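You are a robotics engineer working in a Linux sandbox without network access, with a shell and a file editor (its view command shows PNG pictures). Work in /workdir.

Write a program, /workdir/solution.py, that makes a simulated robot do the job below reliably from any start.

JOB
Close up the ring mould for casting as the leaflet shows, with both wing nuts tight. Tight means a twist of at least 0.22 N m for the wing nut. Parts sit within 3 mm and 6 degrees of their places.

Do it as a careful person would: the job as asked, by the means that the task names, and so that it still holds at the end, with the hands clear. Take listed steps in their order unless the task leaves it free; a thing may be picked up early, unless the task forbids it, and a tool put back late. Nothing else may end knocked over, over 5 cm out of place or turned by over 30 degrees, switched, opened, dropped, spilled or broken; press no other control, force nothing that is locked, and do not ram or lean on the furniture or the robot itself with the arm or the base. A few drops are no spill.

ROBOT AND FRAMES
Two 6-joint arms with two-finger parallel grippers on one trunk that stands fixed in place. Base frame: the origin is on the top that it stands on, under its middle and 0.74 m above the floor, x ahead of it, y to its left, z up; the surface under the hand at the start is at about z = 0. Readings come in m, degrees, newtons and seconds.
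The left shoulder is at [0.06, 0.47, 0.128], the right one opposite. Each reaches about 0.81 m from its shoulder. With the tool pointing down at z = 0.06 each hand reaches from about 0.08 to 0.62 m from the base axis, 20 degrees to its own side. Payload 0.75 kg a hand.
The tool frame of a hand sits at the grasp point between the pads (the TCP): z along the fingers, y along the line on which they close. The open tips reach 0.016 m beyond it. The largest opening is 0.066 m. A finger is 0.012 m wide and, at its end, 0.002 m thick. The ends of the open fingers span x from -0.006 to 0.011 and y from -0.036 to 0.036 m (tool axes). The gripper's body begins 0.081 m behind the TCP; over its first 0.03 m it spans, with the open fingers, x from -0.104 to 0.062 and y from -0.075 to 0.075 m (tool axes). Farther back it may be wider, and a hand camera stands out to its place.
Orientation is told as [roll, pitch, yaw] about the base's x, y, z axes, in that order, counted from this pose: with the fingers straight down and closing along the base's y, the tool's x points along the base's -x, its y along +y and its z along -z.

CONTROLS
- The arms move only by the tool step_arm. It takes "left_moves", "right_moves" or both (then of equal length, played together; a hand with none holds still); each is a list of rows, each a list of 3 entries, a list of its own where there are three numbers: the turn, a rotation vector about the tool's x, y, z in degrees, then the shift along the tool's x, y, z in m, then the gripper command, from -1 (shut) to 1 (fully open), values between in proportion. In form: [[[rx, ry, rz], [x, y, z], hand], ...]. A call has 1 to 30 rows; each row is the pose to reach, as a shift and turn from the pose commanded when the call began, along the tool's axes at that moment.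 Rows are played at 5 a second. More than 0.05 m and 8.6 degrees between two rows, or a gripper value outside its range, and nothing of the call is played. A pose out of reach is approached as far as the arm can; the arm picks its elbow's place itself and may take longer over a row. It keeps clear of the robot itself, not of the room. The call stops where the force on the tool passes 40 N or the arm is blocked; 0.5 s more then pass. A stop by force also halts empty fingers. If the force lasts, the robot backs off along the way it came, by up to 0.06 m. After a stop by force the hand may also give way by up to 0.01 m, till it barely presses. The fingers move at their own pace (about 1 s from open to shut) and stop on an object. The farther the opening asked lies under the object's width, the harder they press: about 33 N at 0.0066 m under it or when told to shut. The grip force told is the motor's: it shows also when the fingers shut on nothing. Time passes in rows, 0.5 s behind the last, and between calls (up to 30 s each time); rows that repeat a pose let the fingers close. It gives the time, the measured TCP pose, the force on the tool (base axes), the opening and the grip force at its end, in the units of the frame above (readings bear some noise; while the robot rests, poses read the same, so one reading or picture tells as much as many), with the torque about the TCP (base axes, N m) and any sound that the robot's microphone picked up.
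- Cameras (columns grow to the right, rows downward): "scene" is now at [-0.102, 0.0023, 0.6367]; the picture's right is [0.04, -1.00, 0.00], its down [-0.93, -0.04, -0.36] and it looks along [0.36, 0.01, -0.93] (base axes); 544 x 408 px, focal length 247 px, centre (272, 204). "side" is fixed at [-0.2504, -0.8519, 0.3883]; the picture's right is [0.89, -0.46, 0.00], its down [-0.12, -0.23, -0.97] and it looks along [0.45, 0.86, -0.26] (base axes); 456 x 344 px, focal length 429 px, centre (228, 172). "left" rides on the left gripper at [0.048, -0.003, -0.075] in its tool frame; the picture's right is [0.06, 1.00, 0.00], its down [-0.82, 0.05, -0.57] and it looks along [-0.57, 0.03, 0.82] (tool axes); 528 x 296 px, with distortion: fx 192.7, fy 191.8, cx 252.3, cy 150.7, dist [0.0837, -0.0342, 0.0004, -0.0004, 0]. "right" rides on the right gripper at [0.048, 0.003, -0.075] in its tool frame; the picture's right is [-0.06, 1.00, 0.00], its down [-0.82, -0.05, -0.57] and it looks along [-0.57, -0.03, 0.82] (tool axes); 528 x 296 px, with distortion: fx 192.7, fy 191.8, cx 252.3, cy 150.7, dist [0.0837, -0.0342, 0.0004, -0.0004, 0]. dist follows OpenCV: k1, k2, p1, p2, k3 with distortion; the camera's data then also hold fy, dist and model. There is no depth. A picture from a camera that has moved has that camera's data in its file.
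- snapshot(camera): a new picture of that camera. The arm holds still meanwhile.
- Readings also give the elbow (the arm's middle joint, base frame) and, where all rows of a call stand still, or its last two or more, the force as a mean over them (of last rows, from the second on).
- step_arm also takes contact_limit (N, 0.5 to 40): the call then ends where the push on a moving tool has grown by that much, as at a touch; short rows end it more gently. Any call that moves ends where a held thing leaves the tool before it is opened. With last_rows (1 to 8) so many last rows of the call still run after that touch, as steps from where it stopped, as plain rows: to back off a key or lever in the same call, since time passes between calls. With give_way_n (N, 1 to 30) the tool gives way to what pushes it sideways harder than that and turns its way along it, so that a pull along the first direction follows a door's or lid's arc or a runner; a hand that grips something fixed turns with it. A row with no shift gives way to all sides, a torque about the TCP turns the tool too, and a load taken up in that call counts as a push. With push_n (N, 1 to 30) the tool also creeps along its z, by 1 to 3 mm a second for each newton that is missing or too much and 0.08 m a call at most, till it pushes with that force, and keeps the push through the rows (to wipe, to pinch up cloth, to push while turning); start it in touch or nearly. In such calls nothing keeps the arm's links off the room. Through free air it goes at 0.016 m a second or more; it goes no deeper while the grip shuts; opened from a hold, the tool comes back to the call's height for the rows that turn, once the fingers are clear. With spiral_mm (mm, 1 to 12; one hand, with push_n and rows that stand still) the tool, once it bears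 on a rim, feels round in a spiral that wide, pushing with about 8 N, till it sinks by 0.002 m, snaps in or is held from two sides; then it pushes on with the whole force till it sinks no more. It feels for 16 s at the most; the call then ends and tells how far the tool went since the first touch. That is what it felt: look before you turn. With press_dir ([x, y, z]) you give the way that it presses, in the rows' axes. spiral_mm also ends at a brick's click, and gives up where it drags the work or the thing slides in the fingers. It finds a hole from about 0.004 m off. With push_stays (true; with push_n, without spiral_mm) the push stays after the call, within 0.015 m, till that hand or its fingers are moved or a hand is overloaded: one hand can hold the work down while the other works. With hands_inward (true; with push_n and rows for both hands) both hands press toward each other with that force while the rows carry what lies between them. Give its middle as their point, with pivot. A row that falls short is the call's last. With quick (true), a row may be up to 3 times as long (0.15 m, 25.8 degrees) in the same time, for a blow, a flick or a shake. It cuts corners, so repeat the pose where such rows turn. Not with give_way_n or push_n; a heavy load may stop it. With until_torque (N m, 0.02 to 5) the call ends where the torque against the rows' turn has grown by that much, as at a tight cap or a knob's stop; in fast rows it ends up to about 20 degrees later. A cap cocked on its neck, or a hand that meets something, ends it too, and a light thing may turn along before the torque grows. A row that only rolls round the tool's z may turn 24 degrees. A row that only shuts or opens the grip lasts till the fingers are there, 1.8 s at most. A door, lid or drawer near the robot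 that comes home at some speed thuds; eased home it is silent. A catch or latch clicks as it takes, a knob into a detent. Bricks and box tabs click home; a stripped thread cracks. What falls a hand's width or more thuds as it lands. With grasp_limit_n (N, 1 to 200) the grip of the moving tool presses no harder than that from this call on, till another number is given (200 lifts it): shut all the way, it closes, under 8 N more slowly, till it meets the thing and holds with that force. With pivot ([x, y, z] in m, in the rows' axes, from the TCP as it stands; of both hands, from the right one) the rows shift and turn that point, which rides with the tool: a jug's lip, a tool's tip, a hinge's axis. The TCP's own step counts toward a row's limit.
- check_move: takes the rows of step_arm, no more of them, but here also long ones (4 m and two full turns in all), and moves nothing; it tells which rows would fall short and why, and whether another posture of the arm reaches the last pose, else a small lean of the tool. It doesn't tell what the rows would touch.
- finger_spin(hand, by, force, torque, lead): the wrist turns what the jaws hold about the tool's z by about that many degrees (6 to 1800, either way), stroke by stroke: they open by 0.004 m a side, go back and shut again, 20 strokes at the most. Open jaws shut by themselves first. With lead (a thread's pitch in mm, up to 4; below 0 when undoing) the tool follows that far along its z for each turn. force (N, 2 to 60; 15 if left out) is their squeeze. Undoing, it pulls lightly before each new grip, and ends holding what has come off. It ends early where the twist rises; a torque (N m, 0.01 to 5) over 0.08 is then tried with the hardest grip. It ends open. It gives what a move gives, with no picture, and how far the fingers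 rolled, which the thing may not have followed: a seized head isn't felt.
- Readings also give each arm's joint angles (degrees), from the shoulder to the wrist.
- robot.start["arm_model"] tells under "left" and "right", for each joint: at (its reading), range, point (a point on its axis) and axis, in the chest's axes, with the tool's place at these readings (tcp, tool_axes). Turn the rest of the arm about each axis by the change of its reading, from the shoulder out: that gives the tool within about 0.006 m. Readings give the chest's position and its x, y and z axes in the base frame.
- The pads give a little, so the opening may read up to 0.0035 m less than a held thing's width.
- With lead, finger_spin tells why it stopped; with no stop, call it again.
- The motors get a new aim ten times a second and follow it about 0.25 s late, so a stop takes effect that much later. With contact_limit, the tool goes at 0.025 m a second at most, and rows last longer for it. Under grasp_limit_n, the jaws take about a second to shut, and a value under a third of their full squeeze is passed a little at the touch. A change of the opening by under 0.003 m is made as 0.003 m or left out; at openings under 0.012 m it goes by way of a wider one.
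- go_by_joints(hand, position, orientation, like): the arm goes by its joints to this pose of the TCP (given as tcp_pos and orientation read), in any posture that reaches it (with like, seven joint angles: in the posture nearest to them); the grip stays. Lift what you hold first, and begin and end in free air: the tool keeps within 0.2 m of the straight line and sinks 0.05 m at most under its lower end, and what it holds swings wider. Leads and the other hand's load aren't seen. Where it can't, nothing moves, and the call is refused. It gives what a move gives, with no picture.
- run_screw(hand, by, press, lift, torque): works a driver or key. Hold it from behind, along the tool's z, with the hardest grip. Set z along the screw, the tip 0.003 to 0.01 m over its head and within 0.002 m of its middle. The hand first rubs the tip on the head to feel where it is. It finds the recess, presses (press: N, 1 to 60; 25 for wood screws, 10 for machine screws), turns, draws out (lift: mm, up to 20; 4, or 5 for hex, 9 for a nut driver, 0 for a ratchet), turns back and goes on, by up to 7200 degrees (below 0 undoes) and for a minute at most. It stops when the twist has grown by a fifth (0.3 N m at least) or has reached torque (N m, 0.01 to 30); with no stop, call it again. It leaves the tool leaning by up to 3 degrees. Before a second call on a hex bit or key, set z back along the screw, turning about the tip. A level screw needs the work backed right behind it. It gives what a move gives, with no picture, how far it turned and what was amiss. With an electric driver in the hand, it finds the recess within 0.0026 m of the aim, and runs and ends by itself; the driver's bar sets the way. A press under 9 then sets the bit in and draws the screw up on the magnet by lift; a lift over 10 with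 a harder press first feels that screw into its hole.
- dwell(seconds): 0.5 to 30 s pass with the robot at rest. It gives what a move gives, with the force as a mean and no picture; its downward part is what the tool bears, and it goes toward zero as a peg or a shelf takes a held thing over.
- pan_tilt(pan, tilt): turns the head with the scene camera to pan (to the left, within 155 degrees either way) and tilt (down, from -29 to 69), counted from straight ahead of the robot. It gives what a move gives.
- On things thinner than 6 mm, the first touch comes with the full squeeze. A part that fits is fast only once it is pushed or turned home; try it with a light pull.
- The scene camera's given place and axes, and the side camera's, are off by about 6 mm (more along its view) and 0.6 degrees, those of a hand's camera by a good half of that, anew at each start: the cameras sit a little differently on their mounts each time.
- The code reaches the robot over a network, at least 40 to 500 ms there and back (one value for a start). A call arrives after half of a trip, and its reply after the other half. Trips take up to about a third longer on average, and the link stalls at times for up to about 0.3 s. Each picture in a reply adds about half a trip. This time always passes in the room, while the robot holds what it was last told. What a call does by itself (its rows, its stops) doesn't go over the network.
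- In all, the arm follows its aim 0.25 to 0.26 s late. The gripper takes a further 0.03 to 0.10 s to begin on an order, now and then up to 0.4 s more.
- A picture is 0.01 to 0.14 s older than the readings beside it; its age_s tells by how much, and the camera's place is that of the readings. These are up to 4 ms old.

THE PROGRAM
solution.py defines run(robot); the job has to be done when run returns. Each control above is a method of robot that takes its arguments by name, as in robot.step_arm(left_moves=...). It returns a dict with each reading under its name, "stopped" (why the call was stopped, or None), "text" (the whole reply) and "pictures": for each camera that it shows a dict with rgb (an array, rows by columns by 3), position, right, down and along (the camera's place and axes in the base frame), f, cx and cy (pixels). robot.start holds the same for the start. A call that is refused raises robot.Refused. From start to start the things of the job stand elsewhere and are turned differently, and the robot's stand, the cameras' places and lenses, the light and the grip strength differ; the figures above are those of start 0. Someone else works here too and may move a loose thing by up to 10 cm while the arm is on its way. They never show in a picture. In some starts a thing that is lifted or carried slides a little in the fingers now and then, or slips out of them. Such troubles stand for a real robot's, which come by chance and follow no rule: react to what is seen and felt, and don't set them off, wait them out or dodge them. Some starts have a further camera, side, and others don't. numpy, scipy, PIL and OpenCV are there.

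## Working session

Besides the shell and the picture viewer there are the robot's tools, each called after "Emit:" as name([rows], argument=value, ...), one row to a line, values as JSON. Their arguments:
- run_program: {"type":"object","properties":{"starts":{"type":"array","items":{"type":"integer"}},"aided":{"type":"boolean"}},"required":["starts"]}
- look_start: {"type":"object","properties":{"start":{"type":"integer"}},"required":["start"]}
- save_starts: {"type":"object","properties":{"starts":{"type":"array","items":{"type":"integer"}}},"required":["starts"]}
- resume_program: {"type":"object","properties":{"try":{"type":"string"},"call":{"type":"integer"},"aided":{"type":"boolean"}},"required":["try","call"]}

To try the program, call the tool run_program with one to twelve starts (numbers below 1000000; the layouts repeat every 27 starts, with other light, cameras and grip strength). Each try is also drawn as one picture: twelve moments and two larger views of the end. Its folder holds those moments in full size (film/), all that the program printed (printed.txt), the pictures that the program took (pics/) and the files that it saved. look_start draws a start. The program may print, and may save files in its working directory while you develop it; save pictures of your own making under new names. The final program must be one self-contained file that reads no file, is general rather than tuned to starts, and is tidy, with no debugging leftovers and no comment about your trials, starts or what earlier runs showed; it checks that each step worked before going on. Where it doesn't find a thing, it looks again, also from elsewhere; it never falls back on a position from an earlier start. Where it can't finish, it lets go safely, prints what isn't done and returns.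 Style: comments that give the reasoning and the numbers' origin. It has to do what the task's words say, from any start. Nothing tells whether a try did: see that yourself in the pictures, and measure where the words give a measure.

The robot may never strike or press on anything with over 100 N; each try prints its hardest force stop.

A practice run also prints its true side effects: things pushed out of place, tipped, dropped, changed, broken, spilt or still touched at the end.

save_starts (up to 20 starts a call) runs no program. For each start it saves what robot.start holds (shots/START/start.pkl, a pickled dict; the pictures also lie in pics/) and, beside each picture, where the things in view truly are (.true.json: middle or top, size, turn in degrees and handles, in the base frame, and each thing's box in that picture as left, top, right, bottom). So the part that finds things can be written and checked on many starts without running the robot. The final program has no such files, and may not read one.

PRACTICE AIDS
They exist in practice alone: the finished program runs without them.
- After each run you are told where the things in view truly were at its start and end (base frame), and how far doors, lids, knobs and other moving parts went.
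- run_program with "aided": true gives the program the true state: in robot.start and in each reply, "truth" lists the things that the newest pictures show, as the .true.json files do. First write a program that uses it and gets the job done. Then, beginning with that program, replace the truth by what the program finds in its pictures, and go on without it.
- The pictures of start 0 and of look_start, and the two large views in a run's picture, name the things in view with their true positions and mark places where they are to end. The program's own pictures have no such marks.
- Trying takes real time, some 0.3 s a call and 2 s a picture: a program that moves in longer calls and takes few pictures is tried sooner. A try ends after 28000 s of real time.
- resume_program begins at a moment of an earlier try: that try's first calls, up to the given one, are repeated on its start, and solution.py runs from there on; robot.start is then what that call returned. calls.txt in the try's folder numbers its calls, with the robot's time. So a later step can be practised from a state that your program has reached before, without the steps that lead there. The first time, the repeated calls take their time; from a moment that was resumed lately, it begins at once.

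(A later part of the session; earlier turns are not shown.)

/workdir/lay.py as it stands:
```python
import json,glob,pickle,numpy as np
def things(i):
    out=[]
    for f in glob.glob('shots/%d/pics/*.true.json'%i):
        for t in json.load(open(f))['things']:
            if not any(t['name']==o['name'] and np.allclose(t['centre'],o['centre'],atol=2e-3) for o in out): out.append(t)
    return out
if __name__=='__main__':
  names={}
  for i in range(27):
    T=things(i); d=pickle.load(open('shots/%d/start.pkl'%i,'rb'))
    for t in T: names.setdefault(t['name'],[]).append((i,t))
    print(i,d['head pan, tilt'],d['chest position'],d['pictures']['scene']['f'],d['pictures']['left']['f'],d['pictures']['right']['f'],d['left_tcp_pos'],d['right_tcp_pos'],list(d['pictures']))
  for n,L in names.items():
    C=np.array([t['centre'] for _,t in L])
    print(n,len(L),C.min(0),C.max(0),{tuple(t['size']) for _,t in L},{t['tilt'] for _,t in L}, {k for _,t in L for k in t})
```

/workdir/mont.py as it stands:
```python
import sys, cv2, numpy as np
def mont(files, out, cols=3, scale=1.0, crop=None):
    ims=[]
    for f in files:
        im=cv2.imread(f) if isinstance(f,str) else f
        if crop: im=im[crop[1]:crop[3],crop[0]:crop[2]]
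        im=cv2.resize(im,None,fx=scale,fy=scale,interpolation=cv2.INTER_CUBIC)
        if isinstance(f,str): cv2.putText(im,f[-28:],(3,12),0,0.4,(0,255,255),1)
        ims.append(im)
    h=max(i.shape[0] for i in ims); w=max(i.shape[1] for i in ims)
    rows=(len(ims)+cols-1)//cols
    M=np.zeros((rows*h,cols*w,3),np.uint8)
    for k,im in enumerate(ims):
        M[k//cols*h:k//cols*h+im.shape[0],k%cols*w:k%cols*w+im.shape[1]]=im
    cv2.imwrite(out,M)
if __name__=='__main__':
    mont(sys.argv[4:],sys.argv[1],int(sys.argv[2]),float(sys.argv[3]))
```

```bash
cd /workdir; python3 -c "
from lay import *
for i in range(27):
    T=things(i)
    print(i,' | '.join('%s %s y%d t%d'%(t['name'].split()[-1],t['centre'],t['yaw'],t['tilt']) for t in T if t['name'] in('dowel pin','pouring bush','upper mould half','dowel holder','mould leaflet')))
"
cat > solution.py <<'E'
import numpy as np
def run(robot):
    r=robot.go_by_joints(hand='left',position=[0.3,0.45,0.25],orientation=[0,0,0])
    print(r['text'])
    r=robot.go_by_joints(hand='right',position=[0.25,-0.4,0.25],orientation=[0,0,0])
    print(r['text'])
    r=robot.pan_tilt(pan=5,tilt=45)
    print(r['text'], list(r['pictures']))
    r=robot.snapshot(camera='scene')
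    print(r['text'], list(r['pictures']))
    for y,z in ((0.13,0.17),(0.03,0.17),(-0.06,0.17),(0.13,0.09),(0.03,0.09),(-0.06,0.09)):
        try:
            r=robot.go_by_joints(hand='right',position=[0.33+(z-0.09)*0.5,y,z+0.02],orientation=[0,-20,0])
            print(r['text'])
            r=robot.snapshot(camera='right')
        except robot.Refused as e:
            print('refused',e)
    r=robot.step_arm(right_moves=[[[0,0,0],[0,0,-0.03],1]])
    print(r['text'], list(r['pictures']), list(r))
E
```

```text
0 pin [-0.013, 0.266, 0.016] y22 t0 | half [0.268, -0.31, 0.017] y-97 t0 | bush [0.015, 0.159, 0.02] y144 t0 | leaflet [0.461, 0.044, 0.133] y-87 t0 | holder [0.206, 0.32, 0.008] y-90 t0
1 pin [0.11, 0.278, 0.016] y148 t0 | half [0.261, -0.293, 0.017] y41 t0 | bush [0.333, 0.277, 0.02] y166 t0 | leaflet [0.492, 0.058, 0.133] y-92 t0 | holder [0.256, 0.27, 0.008] y-90 t0
2 pin [0.112, 0.204, 0.016] y-133 t0 | pin [0.158, 0.263, 0.016] y-56 t0 | half [0.229, -0.277, 0.017] y-72 t0 | bush [0.282, 0.399, 0.02] y-144 t0 | leaflet [0.46, 0.122, 0.133] y-86 t0 | holder [0.206, 0.32, 0.008] y-90 t0
3 pin [0.097, 0.29, 0.016] y-171 t0 | pin [0.126, 0.188, 0.016] y-73 t0 | half [0.238, -0.261, 0.017] y24 t0 | bush [0.345, 0.28, 0.02] y-13 t0 | holder [0.256, 0.27, 0.008] y-90 t0
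4 pin [0.232, 0.015, 0.016] y140 t0 | pin [0.302, 0.312, 0.016] y30 t0 | half [0.244, -0.332, 0.017] y-69 t0 | bush [0.246, 0.135, 0.016] y12 t90 | leaflet [0.45, 0.018, 0.133] y-89 t0 | holder [0.224, 0.259, 0.008] y-84 t0
5 pin [0.046, 0.223, 0.016] y64 t0 | half [0.252, -0.327, 0.017] y119 t0 | bush [0.211, 0.443, 0.02] y4 t0 | leaflet [0.381, 0.021, 0.133] y-91 t0 | holder [0.206, 0.32, 0.008] y-90 t0
6 pin [0.382, 0.249, 0.016] y-114 t0 | half [0.272, -0.247, 0.017] y-96 t0 | bush [0.312, 0.0, 0.02] y-131 t0 | leaflet [0.496, -0.052, 0.133] y-89 t0 | holder [0.256, 0.27, 0.008] y-90 t0
7 pin [0.069, -0.026, 0.005] y-89 t90 | half [0.223, -0.269, 0.017] y109 t0 | bush [0.266, 0.174, 0.021] y-103 t6 | leaflet [0.465, -0.085, 0.133] y-94 t0 | holder [0.218, 0.217, 0.008] y-79 t0
8 pin [0.114, 0.191, 0.016] y-174 t0 | half [0.22, -0.306, 0.017] y-92 t0 | bush [0.253, 0.135, 0.02] y51 t0 | leaflet [0.485, -0.098, 0.133] y-98 t0 | holder [0.256, 0.27, 0.008] y-90 t0
9 pin [0.049, 0.141, 0.016] y-43 t0 | pin [0.195, 0.259, 0.016] y125 t0 | half [0.23, -0.233, 0.017] y-126 t0 | bush [0.263, 0.188, 0.02] y22 t0 | leaflet [0.493, 0.011, 0.133] y-87 t0 | holder [0.256, 0.32, 0.008] y-90 t0
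10 half [0.284, -0.378, 0.017] y74 t0 | bush [0.339, 0.128, 0.02] y86 t0 | leaflet [0.494, -0.002, 0.133] y-86 t0 | holder [0.256, 0.27, 0.008] y-90 t0
11 pin [0.315, 0.132, 0.016] y122 t0 | pin [0.059, 0.207, 0.016] y-98 t0 | half [0.283, -0.296, 0.017] y164 t0 | bush [0.331, -0.044, 0.02] y-30 t0 | leaflet [0.495, 0.094, 0.133] y-83 t0 | holder [0.256, 0.32, 0.008] y-90 t0
12 pin [0.124, 0.213, 0.016] y-52 t0 | pin [0.283, 0.122, 0.016] y73 t0 | half [0.269, -0.313, 0.017] y-17 t0 | bush [0.029, 0.31, 0.02] y-25 t0 | leaflet [0.49, 0.025, 0.133] y-98 t0 | holder [0.256, 0.27, 0.008] y-90 t0
13 pin [0.057, 0.265, 0.016] y-166 t0 | pin [0.052, 0.237, 0.016] y-120 t0 | half [0.304, -0.325, 0.017] y152 t0 | bush [0.25, 0.21, 0.02] y-90 t0
14 pin [0.383, 0.324, 0.016] y-128 t0 | half [0.224, -0.353, 0.017] y-88 t0 | bush [0.085, -0.04, 0.02] y-4 t0 | leaflet [0.468, 0.045, 0.133] y-88 t0 | holder [0.256, 0.27, 0.008] y-90 t0
15 pin [0.206, 0.165, 0.016] y108 t0 | pin [0.33, 0.358, 0.016] y99 t0 | half [0.234, -0.376, 0.017] y-58 t0 | bush [0.178, 0.328, 0.02] y-58 t0 | leaflet [0.514, -0.007, 0.133] y-91 t0 | holder [0.256, 0.27, 0.008] y-90 t0
16 pin [0.197, 0.297, 0.016] y87 t0 | pin [0.047, 0.095, 0.016] y-13 t0 | half [0.214, -0.262, 0.017] y115 t0 | bush [0.338, -0.051, 0.02] y-23 t0 | leaflet [0.513, -0.114, 0.133] y-94 t0 | holder [0.256, 0.27, 0.008] y-90 t0
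17 pin [0.234, 0.175, 0.016] y67 t0 | pin [-0.015, 0.148, 0.016] y-9 t0 | half [0.198, -0.175, 0.017] y47 t0 | bush [0.299, 0.162, 0.02] y-163 t0 | leaflet [0.438, 0.018, 0.133] y-92 t0 | holder [0.206, 0.32, 0.008] y-90 t0
18 pin [0.251, 0.398, 0.016] y-72 t0 | pin [0.277, -0.109, 0.016] y133 t0 | half [0.267, -0.269, 0.017] y-63 t0 | bush [0.168, 0.211, 0.02] y-145 t0 | leaflet [0.487, 0.04, 0.133] y-91 t0 | holder [0.256, 0.27, 0.008] y-90 t0
19 pin [0.312, 0.322, 0.016] y36 t0 | half [0.363, -0.376, 0.017] y-97 t0 | bush [0.3, -0.136, 0.02] y83 t0 | leaflet [0.471, 0.065, 0.133] y-86 t0 | holder [0.256, 0.27, 0.008] y-90 t0
20 pin [0.159, 0.163, 0.016] y60 t0 | pin [0.019, 0.143, 0.016] y13 t0 | half [0.239, -0.359, 0.017] y102 t0 | bush [0.085, 0.288, 0.016] y67 t90 | leaflet [0.489, -0.047, 0.133] y-90 t0 | holder [0.174, 0.301, 0.008] y-114 t0
21 pin [0.275, 0.249, 0.016] y166 t0 | pin [0.314, 0.198, 0.016] y166 t0 | half [0.211, -0.298, 0.017] y3 t0 | bush [0.25, 0.213, 0.016] y167 t90 | leaflet [0.509, -0.049, 0.133] y-91 t0 | holder [0.233, 0.335, 0.008] y-84 t0
22 pin [0.313, 0.321, 0.016] y-77 t0 | pin [0.33, 0.136, 0.016] y34 t0 | half [0.274, -0.243, 0.017] y139 t0 | bush [0.328, 0.41, 0.02] y-23 t0 | leaflet [0.498, 0.012, 0.133] y-91 t0 | holder [0.256, 0.27, 0.008] y-90 t0
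23 pin [0.002, 0.267, 0.016] y-113 t0 | pin [0.268, 0.181, 0.016] y-153 t0 | half [0.244, -0.343, 0.017] y12 t0 | bush [0.234, 0.13, 0.02] y-92 t0
24 pin [0.177, 0.089, 0.016] y7 t0 | pin [0.112, 0.056, 0.016] y-37 t0 | half [0.383, -0.424, 0.017] y-42 t0 | bush [0.301, -0.15, 0.02] y-110 t0 | leaflet [0.466, -0.039, 0.133] y-88 t0 | holder [0.256, 0.22, 0.008] y-90 t0
25 pin [0.283, 0.153, 0.016] y59 t0 | pin [0.289, -0.005, 0.016] y-126 t0 | half [0.209, -0.283, 0.017] y-23 t0 | bush [0.008, 0.087, 0.02] y141 t0 | leaflet [0.513, -0.109, 0.133] y-90 t0 | holder [0.256, 0.27, 0.008] y-90 t0
26 pin [0.255, 0.348, 0.016] y179 t0 | half [0.118, -0.253, 0.017] y103 t0 | bush [-0.022, 0.131, 0.02] y-55 t0 | holder [0.206, 0.32, 0.008] y-90 t0
```

Emit:
run_program(starts=[0], aided=true)

```text
start 0: the program ran to its end; ended at 11 s after 14 calls; force stops 0; side effects: none; picture: runs/003_start0/film.png
truly, at the start (base frame, m): dowel pin middle [-0.013, 0.266, 0.016], turned 22.0 degrees; slot core middle [0.145, 0.204, 0.015], turned -128.0 degrees; slot core middle [0.304, 0.269, 0.015], turned 22.0 degrees; slot core middle [-0.036, 0.091, 0.015], turned -155.0 degrees; slot core middle [0.259, 0.079, 0.015], turned -152.0 degrees; upper mould half middle [0.268, -0.31, 0.017], turned -97.0 degrees; pouring bush middle [0.015, 0.159, 0.02], turned 144.0 degrees; thick washer middle [0.272, 0.017, 0.003], turned -21.0 degrees; thick washer middle [0.234, 0.14, 0.003], turned -63.0 degrees; wing nut middle [0.01, -0.197, 0.011], turned -24.0 degrees; wing nut middle [0.044, -0.07, 0.011], turned 178.0 degrees; mould leaflet middle [0.461, 0.044, 0.133], turned -87.0 degrees; aluminium ingot middle [0.446, 0.47, 0.016], turned -2.0 degrees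; aluminium ingot middle [0.451, 0.395, 0.016], turned 3.0 degrees; dowel holder middle [0.206, 0.32, 0.008], turned -90.0 degrees
truly, at the end (base frame, m): dowel pin middle [0.086, 0.254, 0.016], turned -64.0 degrees; dowel pin middle [-0.013, 0.266, 0.016], turned 22.0 degrees; slot core middle [0.145, 0.204, 0.015], turned -128.0 degrees; slot core middle [0.304, 0.269, 0.015], turned 22.0 degrees; slot core middle [-0.036, 0.091, 0.015], turned -155.0 degrees; slot core middle [0.259, 0.079, 0.015], turned -152.0 degrees; upper mould half middle [0.268, -0.31, 0.017], turned -97.0 degrees; pouring bush middle [0.015, 0.159, 0.02], turned 144.0 degrees; thick washer middle [0.272, 0.017, 0.003], turned -21.0 degrees; thick washer middle [0.234, 0.14, 0.003], turned -63.0 degrees; wing nut middle [0.01, -0.197, 0.011], turned -24.0 degrees; wing nut middle [0.044, -0.07, 0.011], turned 178.0 degrees; mould leaflet middle [0.461, 0.044, 0.133], turned -87.0 degrees; aluminium ingot middle [0.446, 0.47, 0.016], turned -2.0 degrees; aluminium ingot middle [0.451, 0.395, 0.016], turned 3.0 degrees; dowel holder middle [0.206, 0.32, 0.008], turned -90.0 degrees
left_joint angles: [5.0, -21.7, 0.0, 108.5, 0.1, 94.1, 4.9]
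left_elbow: [0.0049, 0.4752, 0.429]
right_tcp_pos: [0.3251, 0.0273, 0.1003]
right_orientation: [-1.4, -19.1, 0.8]
right_contact_force: [-4.3, -7.9, -0.2]
right_torque: [-0.11, 0.12, -0.04]
right_grip_width: 0.066
right_gripper_force: 0.1
right_joint angles: [68.3, 40.8, 0.0, 54.5, -18.5, 79.2, 70.3]
right_elbow: [0.1488, -0.246, 0.316]
chest position: [-0.0001, 0.0, 0.1281]
chest axes: [[1.0, 0.0, 0.0], [0.0, 1.0, 0.0], [0.0, 0.0, 1.0]]
head pan, tilt: [5.0, 45.0]
t: 10.3
left_tcp_pos: [0.3, 0.4488, 0.2455]
left_orientation: [0.0, 0.8, 0.0]
left_contact_force: [1.7, -1.0, 1.0]
left_torque: [-0.03, 0.02, 0.02]
left_grip_width: 0.066
left_gripper_force: 0.0
left_joint angles: [5.0, -21.7, 0.0, 108.5, 0.1, 94.1, 4.9]
left_elbow: [0.0049, 0.4752, 0.429]
right_tcp_pos: [0.3282, -0.0604, 0.0945]
right_orientation: [-1.8, -18.9, 0.5]
right_contact_force: [2.9, 6.9, -1.0]
right_torque: [-0.13, 0.08, -0.04]
right_grip_width: 0.066
right_gripper_force: 0.1
right_joint angles: [63.8, 24.2, 0.0, 84.0, -19.3, 66.0, 70.6]
right_elbow: [0.1379, -0.3109, 0.3769]
chest position: [-0.0001, 0.0, 0.1281]
chest axes: [[1.0, 0.0, 0.0], [0.0, 1.0, 0.0], [0.0, 0.0, 1.0]]
head pan, tilt: [5.0, 45.0]
t: 11.3
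left_tcp_pos: [0.3, 0.4488, 0.2455]
left_orientation: [0.0, 0.8, 0.0]
left_contact_force: [2.8, -0.7, 0.4]
left_torque: [-0.05, 0.05, -0.03]
left_grip_width: 0.066
left_gripper_force: 0.1
left_joint angles: [5.0, -21.7, 0.0, 108.5, 0.1, 94.1, 4.9]
left_elbow: [0.0049, 0.4752, 0.429]
right_tcp_pos: [0.3205, -0.064, 0.1168]
right_orientation: [-2.2, -18.9, 0.5]
right_contact_force: [0.0, -0.1, -3.0]
right_torque: [0.11, -0.12, 0.07]
right_grip_width: 0.066
right_gripper_force: 0.1
right_joint angles: [64.6, 22.0, 0.0, 83.1, -19.1, 69.6, 70.3]
right_elbow: [0.1321, -0.3189, 0.3841]
right joints allow a turn about the tool's z of: [100.0, -240.0]
chest position: [-0.0001, 0.0, 0.1281]
chest axes: [[1.0, 0.0, 0.0], [0.0, 1.0, 0.0], [0.0, 0.0, 1.0]]
head pan, tilt: [5.0, 45.0] [] ['stopped', 'text', 't', 'left_tcp_pos', 'left_orientation', 'left_contact_force', 'left_torque', 'left_grip_width', 'left_gripper_force', 'left_joint angles', 'left_elbow', 'right_tcp_pos', 'right_orientation', 'right_contact_force', 'right_torque', 'right_grip_width', 'right_gripper_force', 'right_joint angles', 'right_elbow', "right joints allow a turn about the tool's z of", 'chest position', 'chest axes', 'head pan, tilt', 'truth', 'pictures']
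```

```bash
cd /workdir; ls -R runs/003_start0; cat runs/003_start0/calls.txt; head -c 1500 runs/003_start0/printed.txt; python3 -c "
from mont import mont
import glob,cv2
fs=sorted(glob.glob('runs/003_start0/pics/*right.png'))[-6:]
mont([cv2.imread(f)[::-1,::-1].copy() for f in fs],'v/a.png',2,1.8)
mont(sorted(glob.glob('runs/003_start0/pics/*scene.png'))[-1:],'v/b.png',1,5,(150,80,420,260))
"
```

```text
runs/003_start0:
calls.txt
film
film.png
pics
printed.txt
solution.py

runs/003_start0/film:
00_0s.png
01_0s.png
02_5s.png
03_5s.png
04_5s.png
05_5s.png
06_5s.png
07_10s.png
08_10s.png
09_10s.png
10_11s.png
11_11s.png

runs/003_start0/pics:
000_left.json
000_left.png
000_right.json
000_right.png
000_scene.json
000_scene.png
000_side.json
000_side.png
005_scene.json
005_scene.png
009_right.json
009_right.png
012_right.json
012_right.png
015_right.json
015_right.png
1 1.2 s go_by_joints
2 3.6 s go_by_joints
3 5.0 s pan_tilt
4 5.1 s snapshot
5 7.3 s go_by_joints
6 7.4 s snapshot
7 8.7 s go_by_joints
8 8.8 s snapshot
9 10.3 s go_by_joints
10 10.4 s snapshot
11 11.3 s step_arm
t: 1.2
left_tcp_pos: [0.301, 0.4483, 0.2467]
left_orientation: [0.0, 0.8, -0.1]
left_contact_force: [3.9, -1.2, 2.3]
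left_torque: [0.02, 0.17, 0.02]
left_grip_width: 0.066
left_gripper_force: 0.1
left_joint angles: [5.1, -21.5, 0.0, 108.2, 0.1, 94.2, 4.9]
left_elbow: [0.0059, 0.4749, 0.429]
right_tcp_pos: [0.2887, -0.0137, 0.2278]
right_orientation: [-0.9, 0.5, 0.2]
right_contact_force: [-4.8, -8.1, -4.5]
right_torque: [0.13, -0.09, 0.01]
right_grip_width: 0.066
right_gripper_force: 0.1
right_joint angles: [63.4, 37.8, 0.0, 33.0, 0.1, 110.3, 63.2]
right_elbow: [0.164, -0.264, 0.3291]
chest position: [-0.0001, 0.0, 0.1281]
chest axes: [[1.0, 0.0, 0.0], [0.0, 1.0, 0.0], [0.0, 0.0, 1.0]]
head pan, tilt: [2.2, 68.8]
t: 3.6
left_tcp_pos: [0.3004, 0.4485, 0.2459]
left_orientation: [0.0, 0.8, -0.1]
left_contact_force: [3.5, -1.3, 2.7]
left_torque: [-0.03, 0.13, -0.02]
left_grip_width: 0.066
left_gripper_force: 0.1
left_joint angles: [5.0, -21.6, 0.0, 108.4, 0.1, 94.1, 4.9]
left_elbow: [0.0049, 0.4752, 0.429]
right_tcp_pos: [0.2504, -0.3988, 0.2478]
right_orientation: [-0.1, 0.9, 0.1]
right_contact_force: [3.0, 1.1, 2.2]
right_torque: [0.01, 0.15, -0.02]
right_grip_width: 0.066
right_gripper_force: 0.1
right_joint angles: [20.2, -28.8, 0.0, 113.5, 0.2, 96.2, 20.1]
right_elbow: [-0.0269, -0.502, 0.4198]
chest position: [-0.0001, 0.0, 0.1281]
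chest axes: [[1.0, 0.0, 0.0], [0.0, 1.0, 0.0], [0.0, 0.0, 1.0]]
head pan, tilt: [2.2, 68.8]
t: 5.0
left_tcp_pos: [0.3003, 0.4485, 0.2458]
left_or
```

View /workdir/v/a.png

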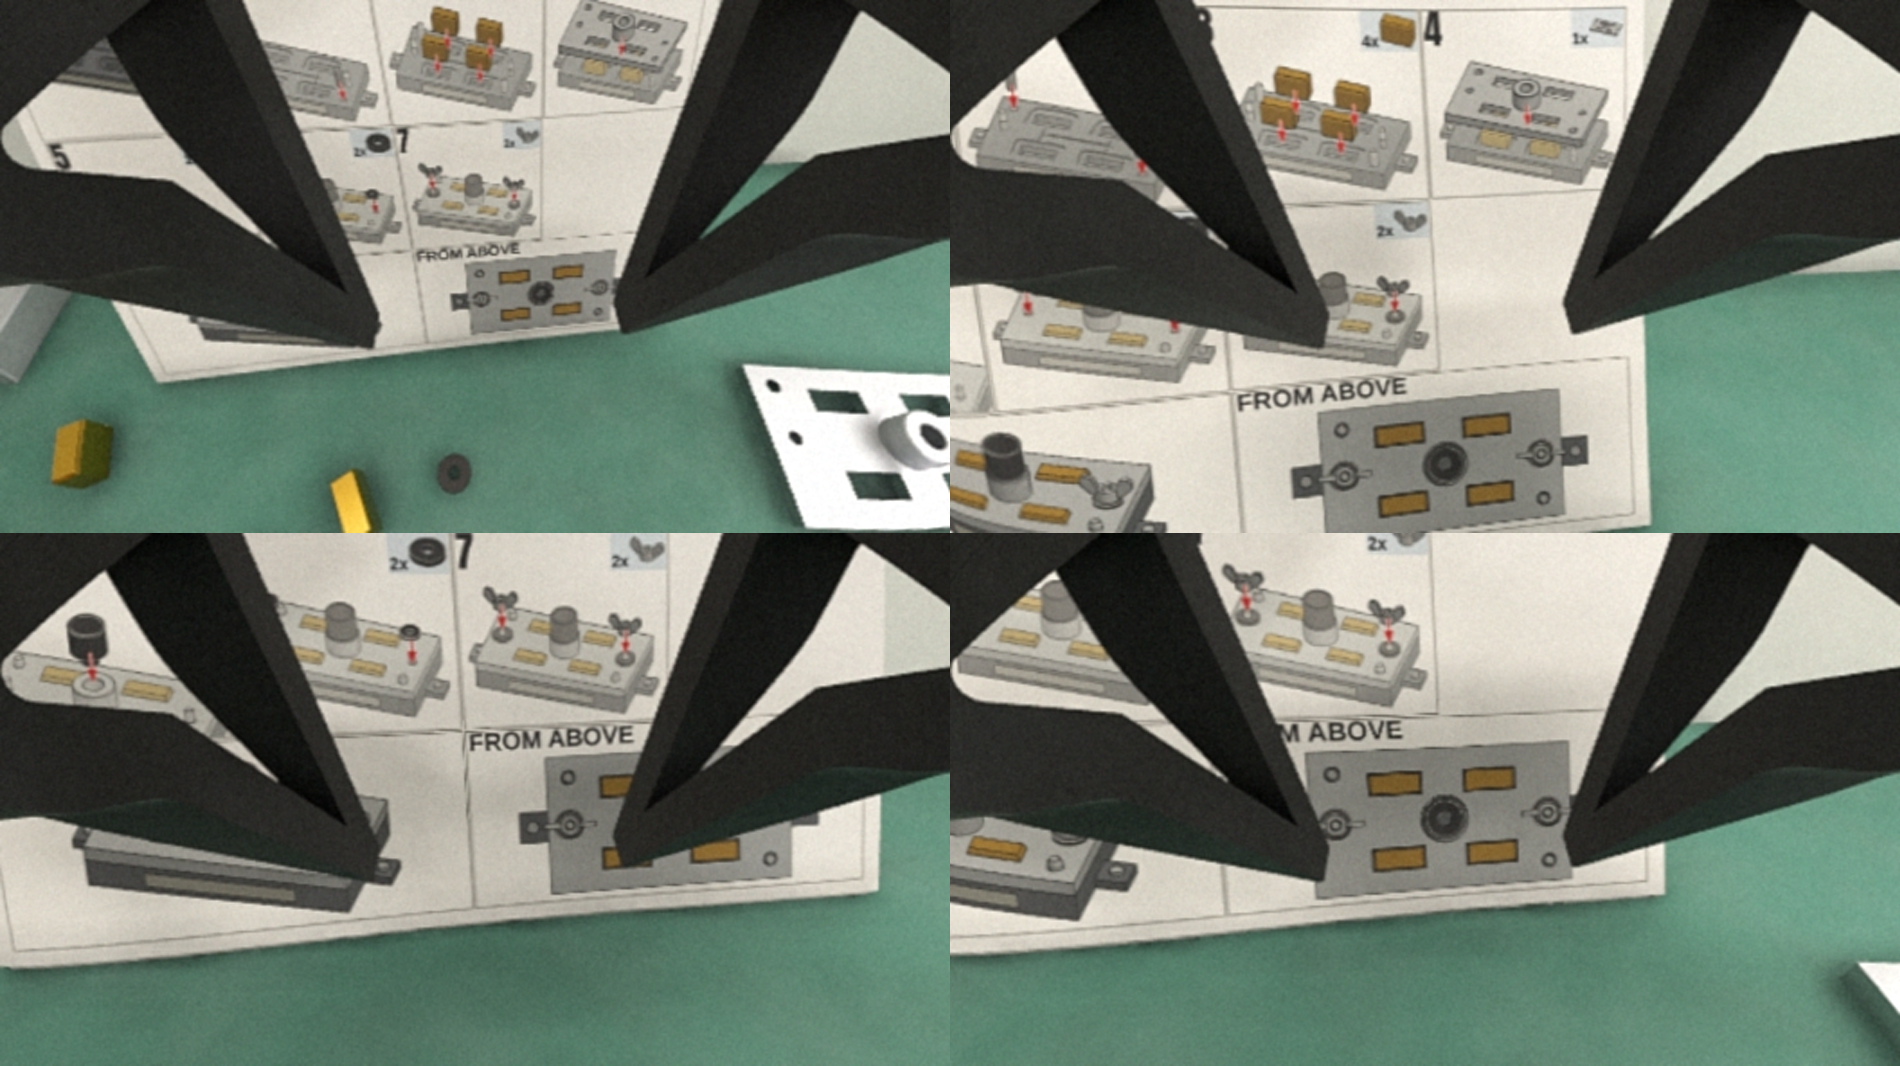

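View /workdir/v/b.png

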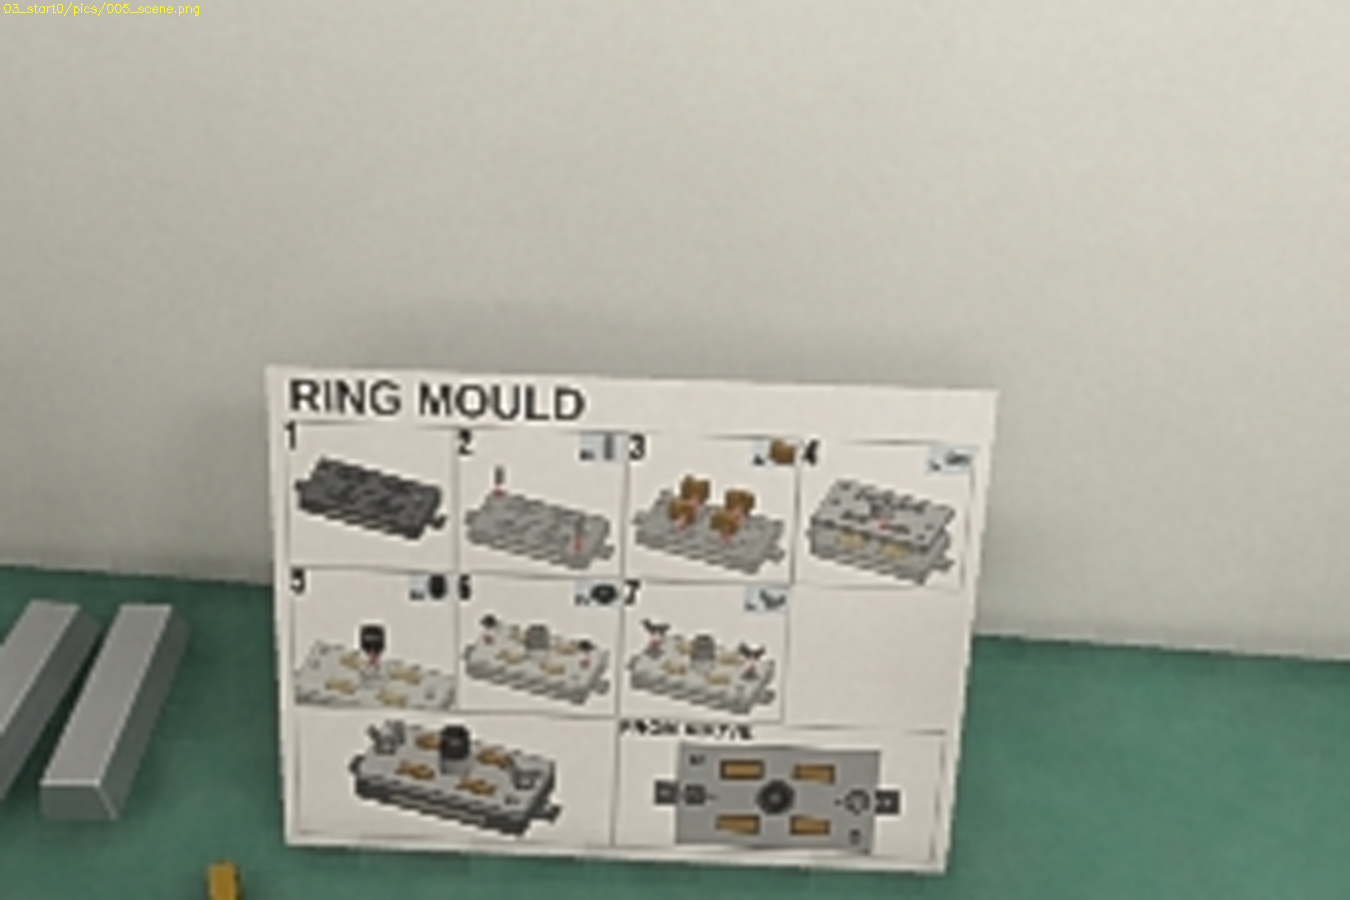

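View /workdir/runs/003_start0/film.png

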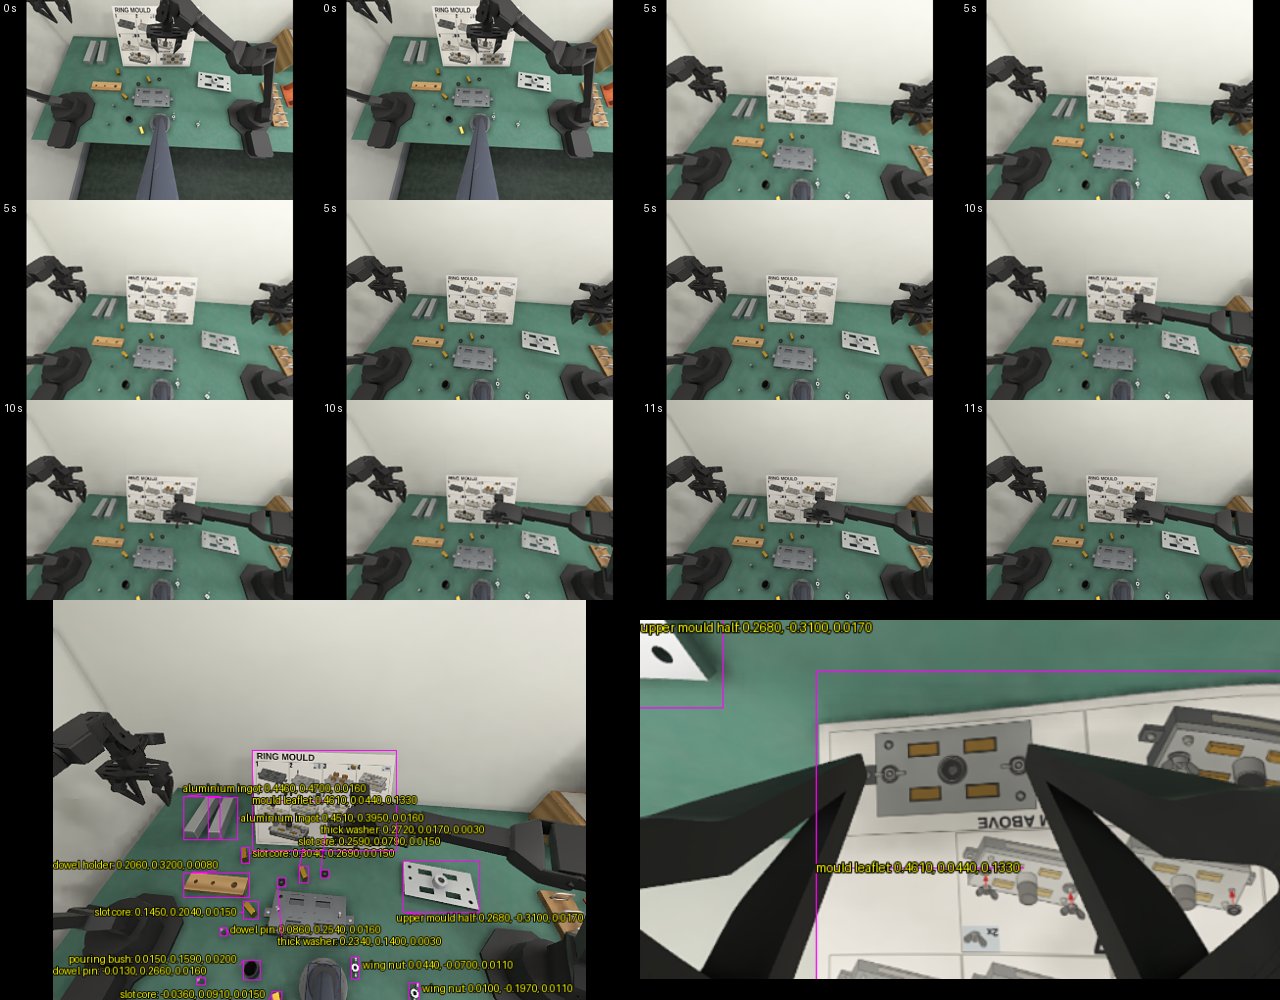

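```bash
cd /workdir; cat > solution.py <<'E'
import numpy as np, pickle, os, sys
from scipy.spatial.transform import Rotation as Ro
R0=np.diag([-1.,1,-1])
def rpy(a): return Ro.from_euler('xyz',a,degrees=True).as_matrix()@R0
LOG=[]
def run(robot):
    print(os.getcwd(), os.path.exists('/workdir/lay.py'), sys.version)
    cmd={}
    def keep(kind,h,r):
        LOG.append((kind,h,cmd.get(h),{k:v for k,v in r.items() if k!='text'}))
    def go(h,p,o):
        try:
            r=robot.go_by_joints(hand=h,position=list(p),orientation=list(o))
        except robot.Refused as e:
            print('refused',h,p,o,e); return False
        cmd[h]=(np.array(p,float),rpy(o)); keep('go',h,r); return True
    def snap(h):
        r=robot.snapshot(camera=h); keep('snap',h,r)
    go('left',[0.3,0.45,0.25],[0,0,0])
    go('right',[0.25,-0.4,0.25],[0,0,0])
    snap('scene')
    for h,s in (('right',-1),('left',1)):
        for p,o in (([0.17,0.04,0.20],[0,20,0]),([0.19,0.04,0.13],[0,15,0]),([0.17,0.10,0.09],[0,0,0]),([0.17,-0.04,0.09],[0,0,0]),([0.17,0.04,0.09],[0,0,0]),
                ([0.15,0.0,0.09],[0,0,90]),([0.15,0.13,0.09],[0,0,90]),([0.15,0.06,0.09],[0,0,-90]),([0.15,-0.06,0.09],[0,0,-90]),([0.15,0.03,0.12],[0,0,180]),([0.15,0.03,0.10],[0,0,-45*s])):
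            if go(h,p,o): snap(h)
        if h=='right':
            for p,o in (([0.28,-0.31,0.10],[0,0,0]),([0.28,-0.27,0.10],[0,0,90]),([0.28,-0.35,0.10],[0,0,-90]),([0.31,-0.31,0.14],[0,20,0]),([0.01,-0.197,0.05],[0,0,60]),([0.01,-0.197,0.04],[0,0,-24]),([0.272,0.017,0.045],[0,0,0])):
                if go(h,p,o): snap(h)
        else:
            for p,o in (([0.086,0.254,0.07],[0,0,0]),([0.015,0.159,0.07],[0,0,-90]),([0.145,0.204,0.06],[0,0,-38]),([0.145,0.204,0.06],[0,0,-128]),([0.215,0.3,0.07],[0,0,0])):
                if go(h,p,o): snap(h)
        go(h,[0.25,0.4*s,0.25],[0,0,0])
    pickle.dump(LOG,open('log.pkl','wb'))
E
```

```text
(no output)
```

Emit:
run_program(starts=[0])

```text
start 0: the program ran to its end; ended at 80 s after 72 calls; force stops 0; side effects: none; picture: runs/004_start0/film.png
truly, at the start (base frame, m): dowel pin middle [-0.013, 0.266, 0.016], turned 22.0 degrees; slot core middle [0.145, 0.204, 0.015], turned -128.0 degrees; slot core middle [0.304, 0.269, 0.015], turned 22.0 degrees; slot core middle [-0.036, 0.091, 0.015], turned -155.0 degrees; slot core middle [0.259, 0.079, 0.015], turned -152.0 degrees; upper mould half middle [0.268, -0.31, 0.017], turned -97.0 degrees; pouring bush middle [0.015, 0.159, 0.02], turned 144.0 degrees; thick washer middle [0.272, 0.017, 0.003], turned -21.0 degrees; thick washer middle [0.234, 0.14, 0.003], turned -63.0 degrees; wing nut middle [0.01, -0.197, 0.011], turned -24.0 degrees; wing nut middle [0.044, -0.07, 0.011], turned 178.0 degrees; mould leaflet middle [0.461, 0.044, 0.133], turned -87.0 degrees; aluminium ingot middle [0.446, 0.47, 0.016], turned -2.0 degrees; aluminium ingot middle [0.451, 0.395, 0.016], turned 3.0 degrees; dowel holder middle [0.206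, 0.32, 0.008], turned -90.0 degrees
truly, at the end (base frame, m): dowel pin middle [0.086, 0.254, 0.016], turned -64.0 degrees; dowel pin middle [-0.013, 0.266, 0.016], turned 22.0 degrees; slot core middle [0.145, 0.204, 0.015], turned -128.0 degrees; slot core middle [0.304, 0.269, 0.015], turned 22.0 degrees; slot core middle [-0.036, 0.091, 0.015], turned -155.0 degrees; slot core middle [0.259, 0.079, 0.015], turned -152.0 degrees; upper mould half middle [0.268, -0.31, 0.017], turned -97.0 degrees; pouring bush middle [0.015, 0.159, 0.02], turned 144.0 degrees; thick washer middle [0.272, 0.017, 0.003], turned -21.0 degrees; thick washer middle [0.234, 0.14, 0.003], turned -63.0 degrees; wing nut middle [0.01, -0.197, 0.011], turned -24.0 degrees; wing nut middle [0.044, -0.07, 0.011], turned 178.0 degrees; dowel holder middle [0.206, 0.32, 0.008], turned -90.0 degrees; aluminium ingot middle [0.451, 0.395, 0.016], turned 3.0 degrees; aluminium ingot middle [0.446, 0.47, 0.016], turned -2.0 degrees; raw d-ring middle [0.253, -0.625, 0.027], turned -90.0 degrees
/workdir/runs/004_start0 True 3.13.15 (main, Aug  5 2026, 12:25:43) [GCC 15.3.0]
refused right [0.15, 0.13, 0.09] [0, 0, 90] it found no way there; nothing moved
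```

```bash
cd /workdir; ls runs/; ls runs/*/ | tail -12; cat $(ls -d runs/*|tail -1)/printed.txt
```

```text
003_start0
004_start0
pics
printed.txt
solution.py

runs/004_start0/:
calls.txt
film
film.png
log.pkl
pics
printed.txt
solution.py
/workdir/runs/004_start0 True 3.13.15 (main, Aug  5 2026, 12:25:43) [GCC 15.3.0]
refused right [0.15, 0.13, 0.09] [0, 0, 90] it found no way there; nothing moved
```

```bash
cd /workdir; python3 -c "
from mont import mont
import glob,cv2
fs=sorted(glob.glob('runs/004_start0/pics/*right.png'))[1:]
print(len(fs))
mont(fs[:10]+fs[10:12],'v/a.png',3,1.15)
fl=sorted(glob.glob('runs/004_start0/pics/*left.png'))[1:]
mont(fs[13:]+fl[-5:],'v/b.png',3,1.15)
"
```

```text
17
```

View /workdir/v/a.png

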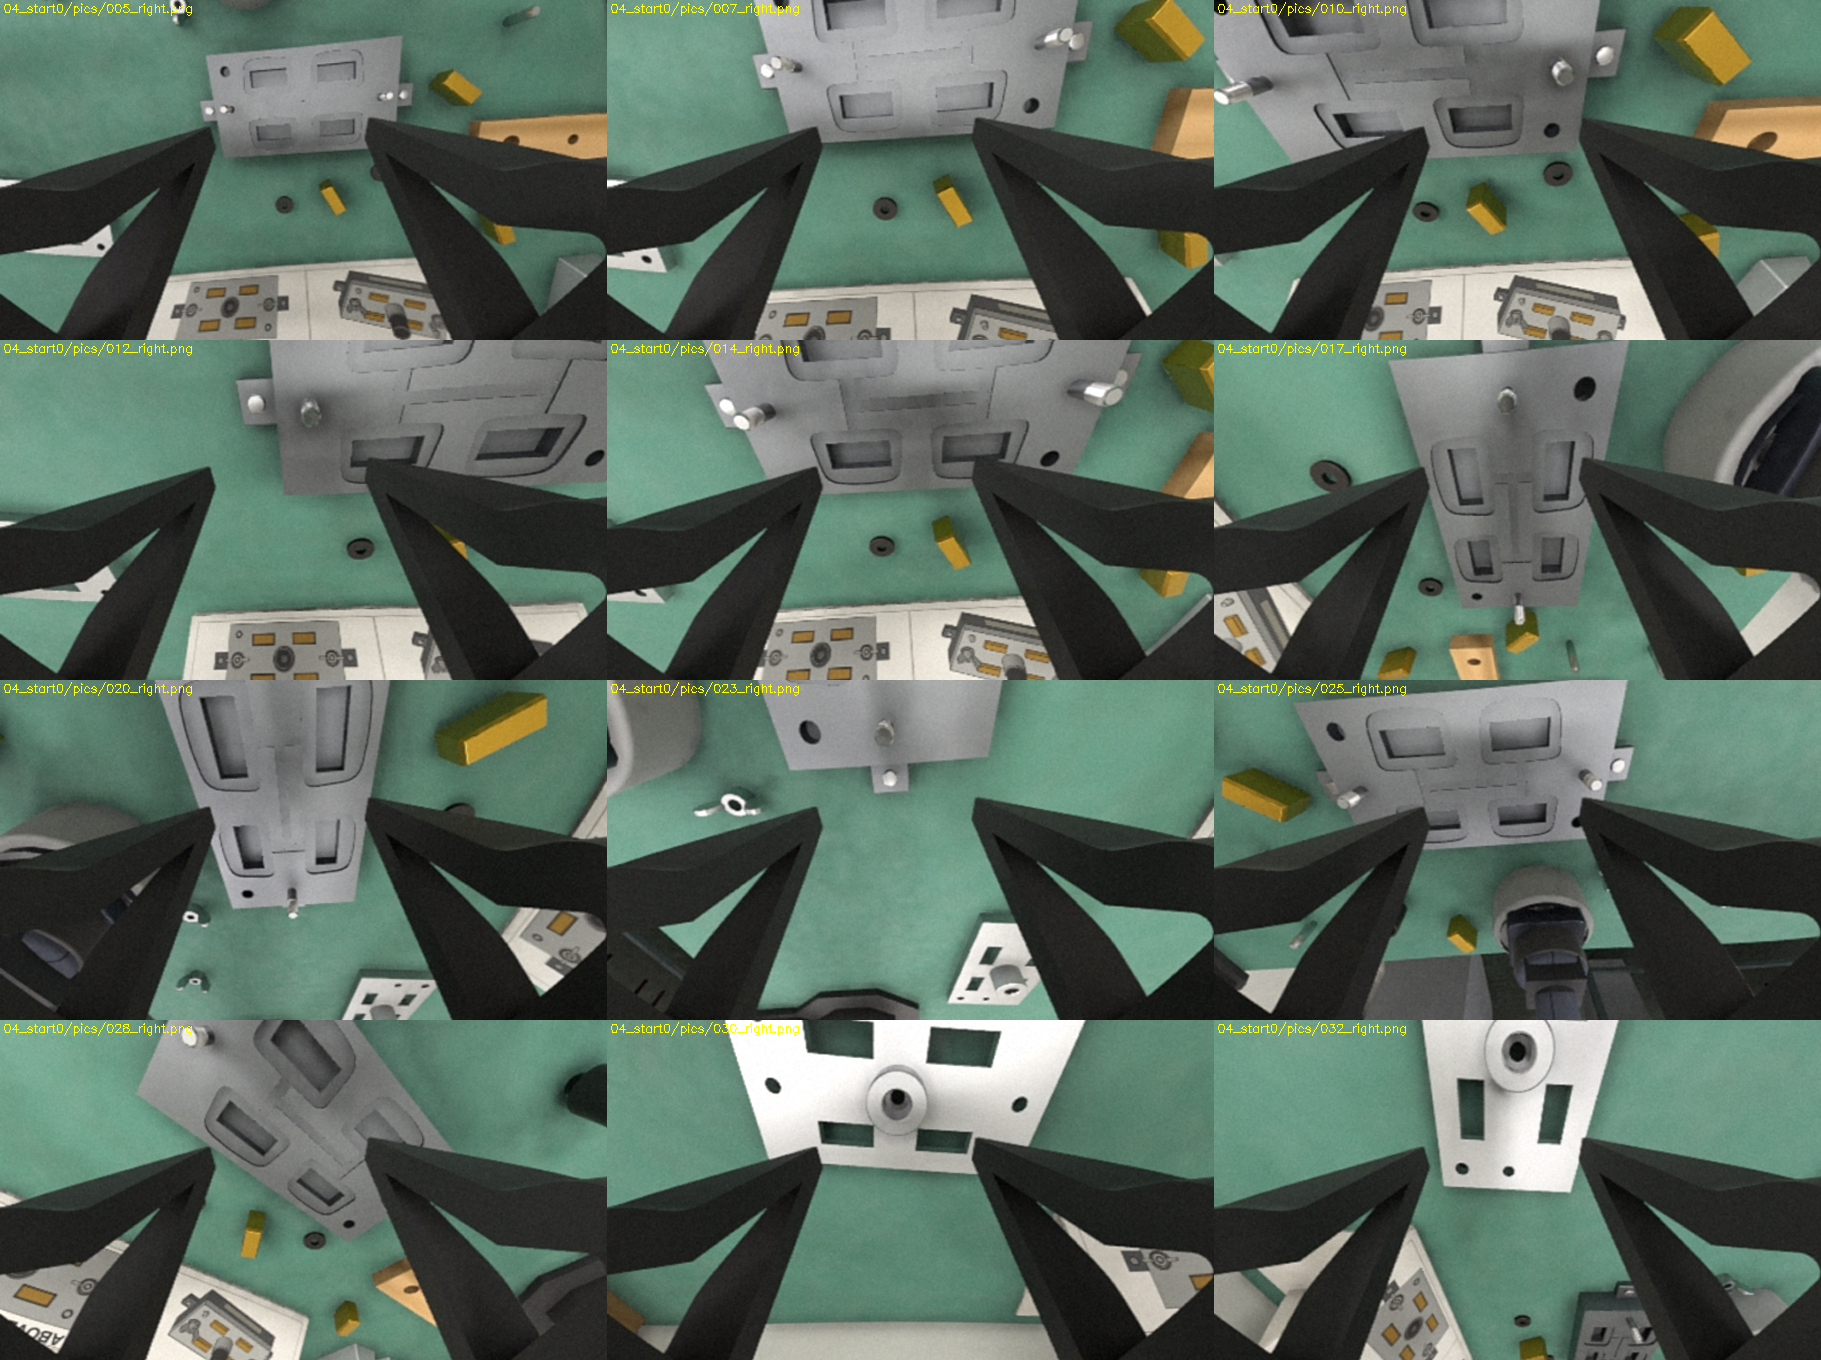

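View /workdir/v/b.png

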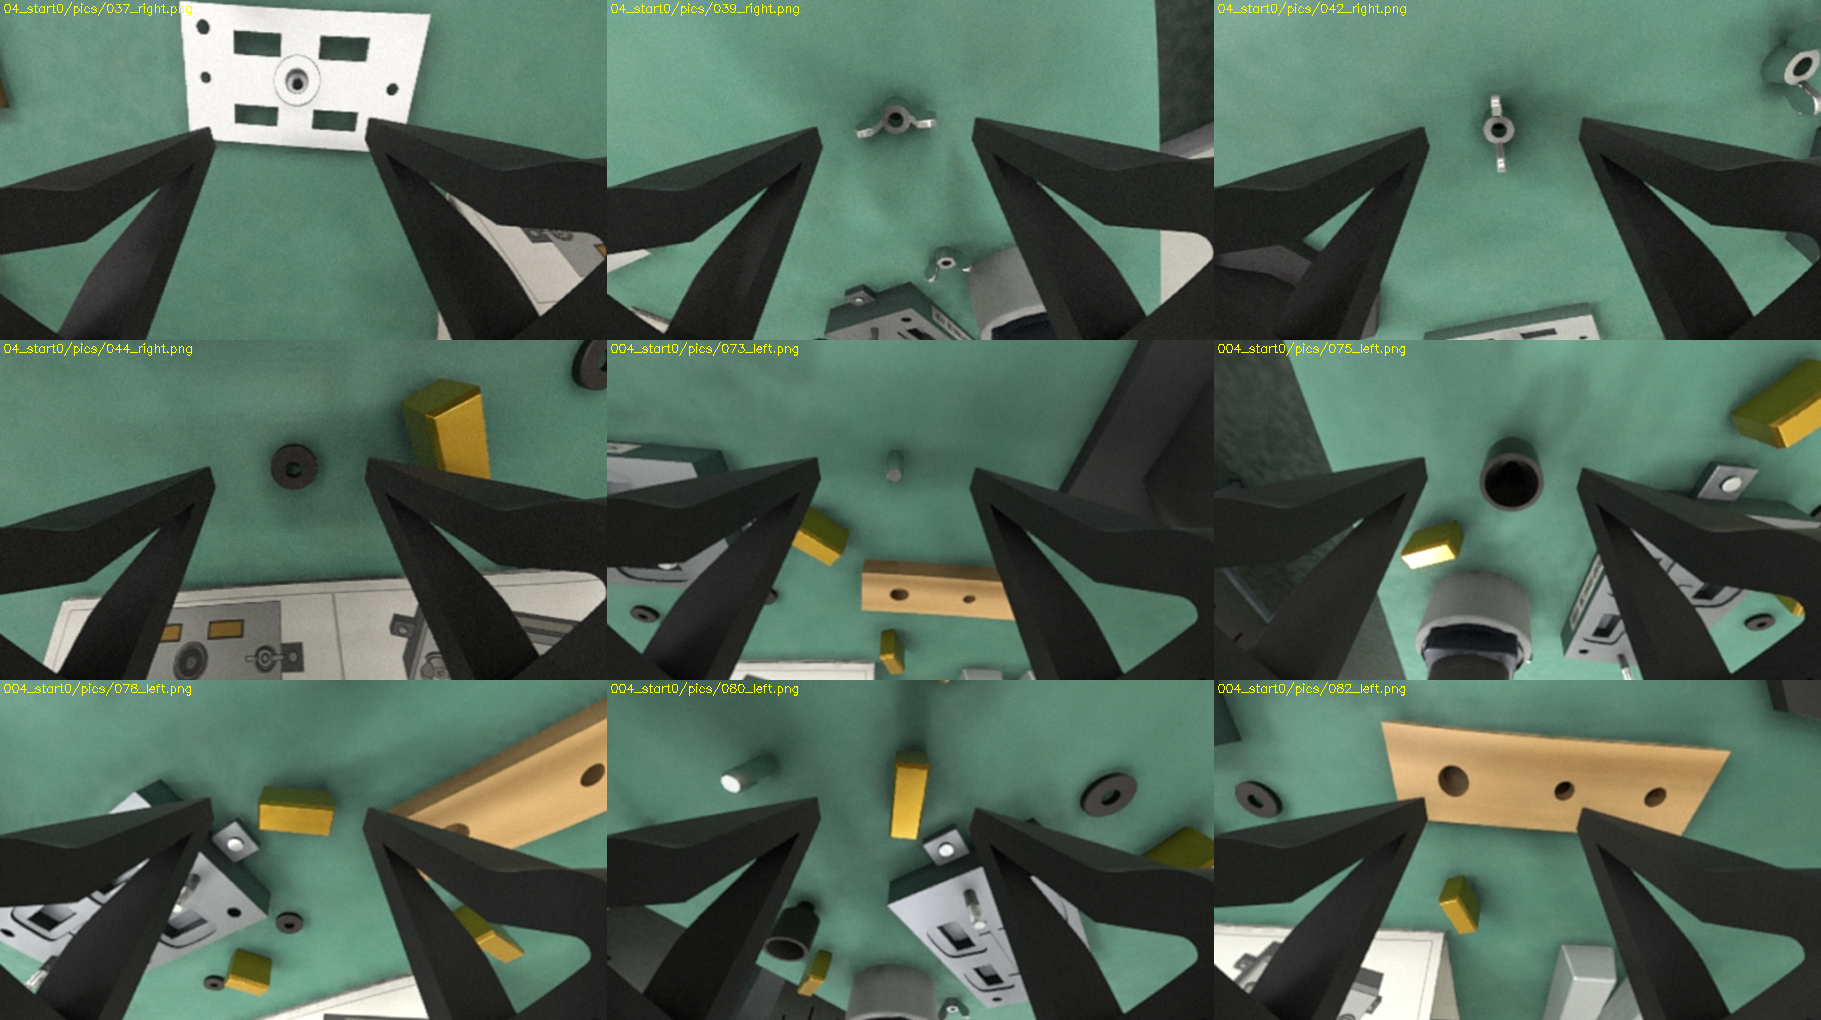

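```bash
cd /workdir; python3 -c "
from mont import mont
import glob,cv2,numpy as np
P='runs/004_start0/pics/'
def c(n,x,y,w,s):
    im=cv2.imread(P+n+'.png')[max(0,y-w//2):y+w//2,max(0,x-w//2):x+w//2]
    im=(255*(im/255.)**0.7).astype(np.uint8)
    return cv2.resize(im,(s,s),interpolation=cv2.INTER_CUBIC)
mont([c('073_left',250,110,60,400),c('080_left',120,85,80,400),c('080_left',160,215,80,400),c('075_left',258,118,90,400),c('039_right',250,105,90,400),c('042_right',250,118,90,400),c('032_right',262,50,100,400),c('010_right',45,75,90,400),
c('010_right',232,100,100,400),c('023_right',210,50,100,400),c('078_left',258,114,90,400),c('080_left',435,100,70,400)],'v/a.png',4,1)
"
```

```text
(no output)
```

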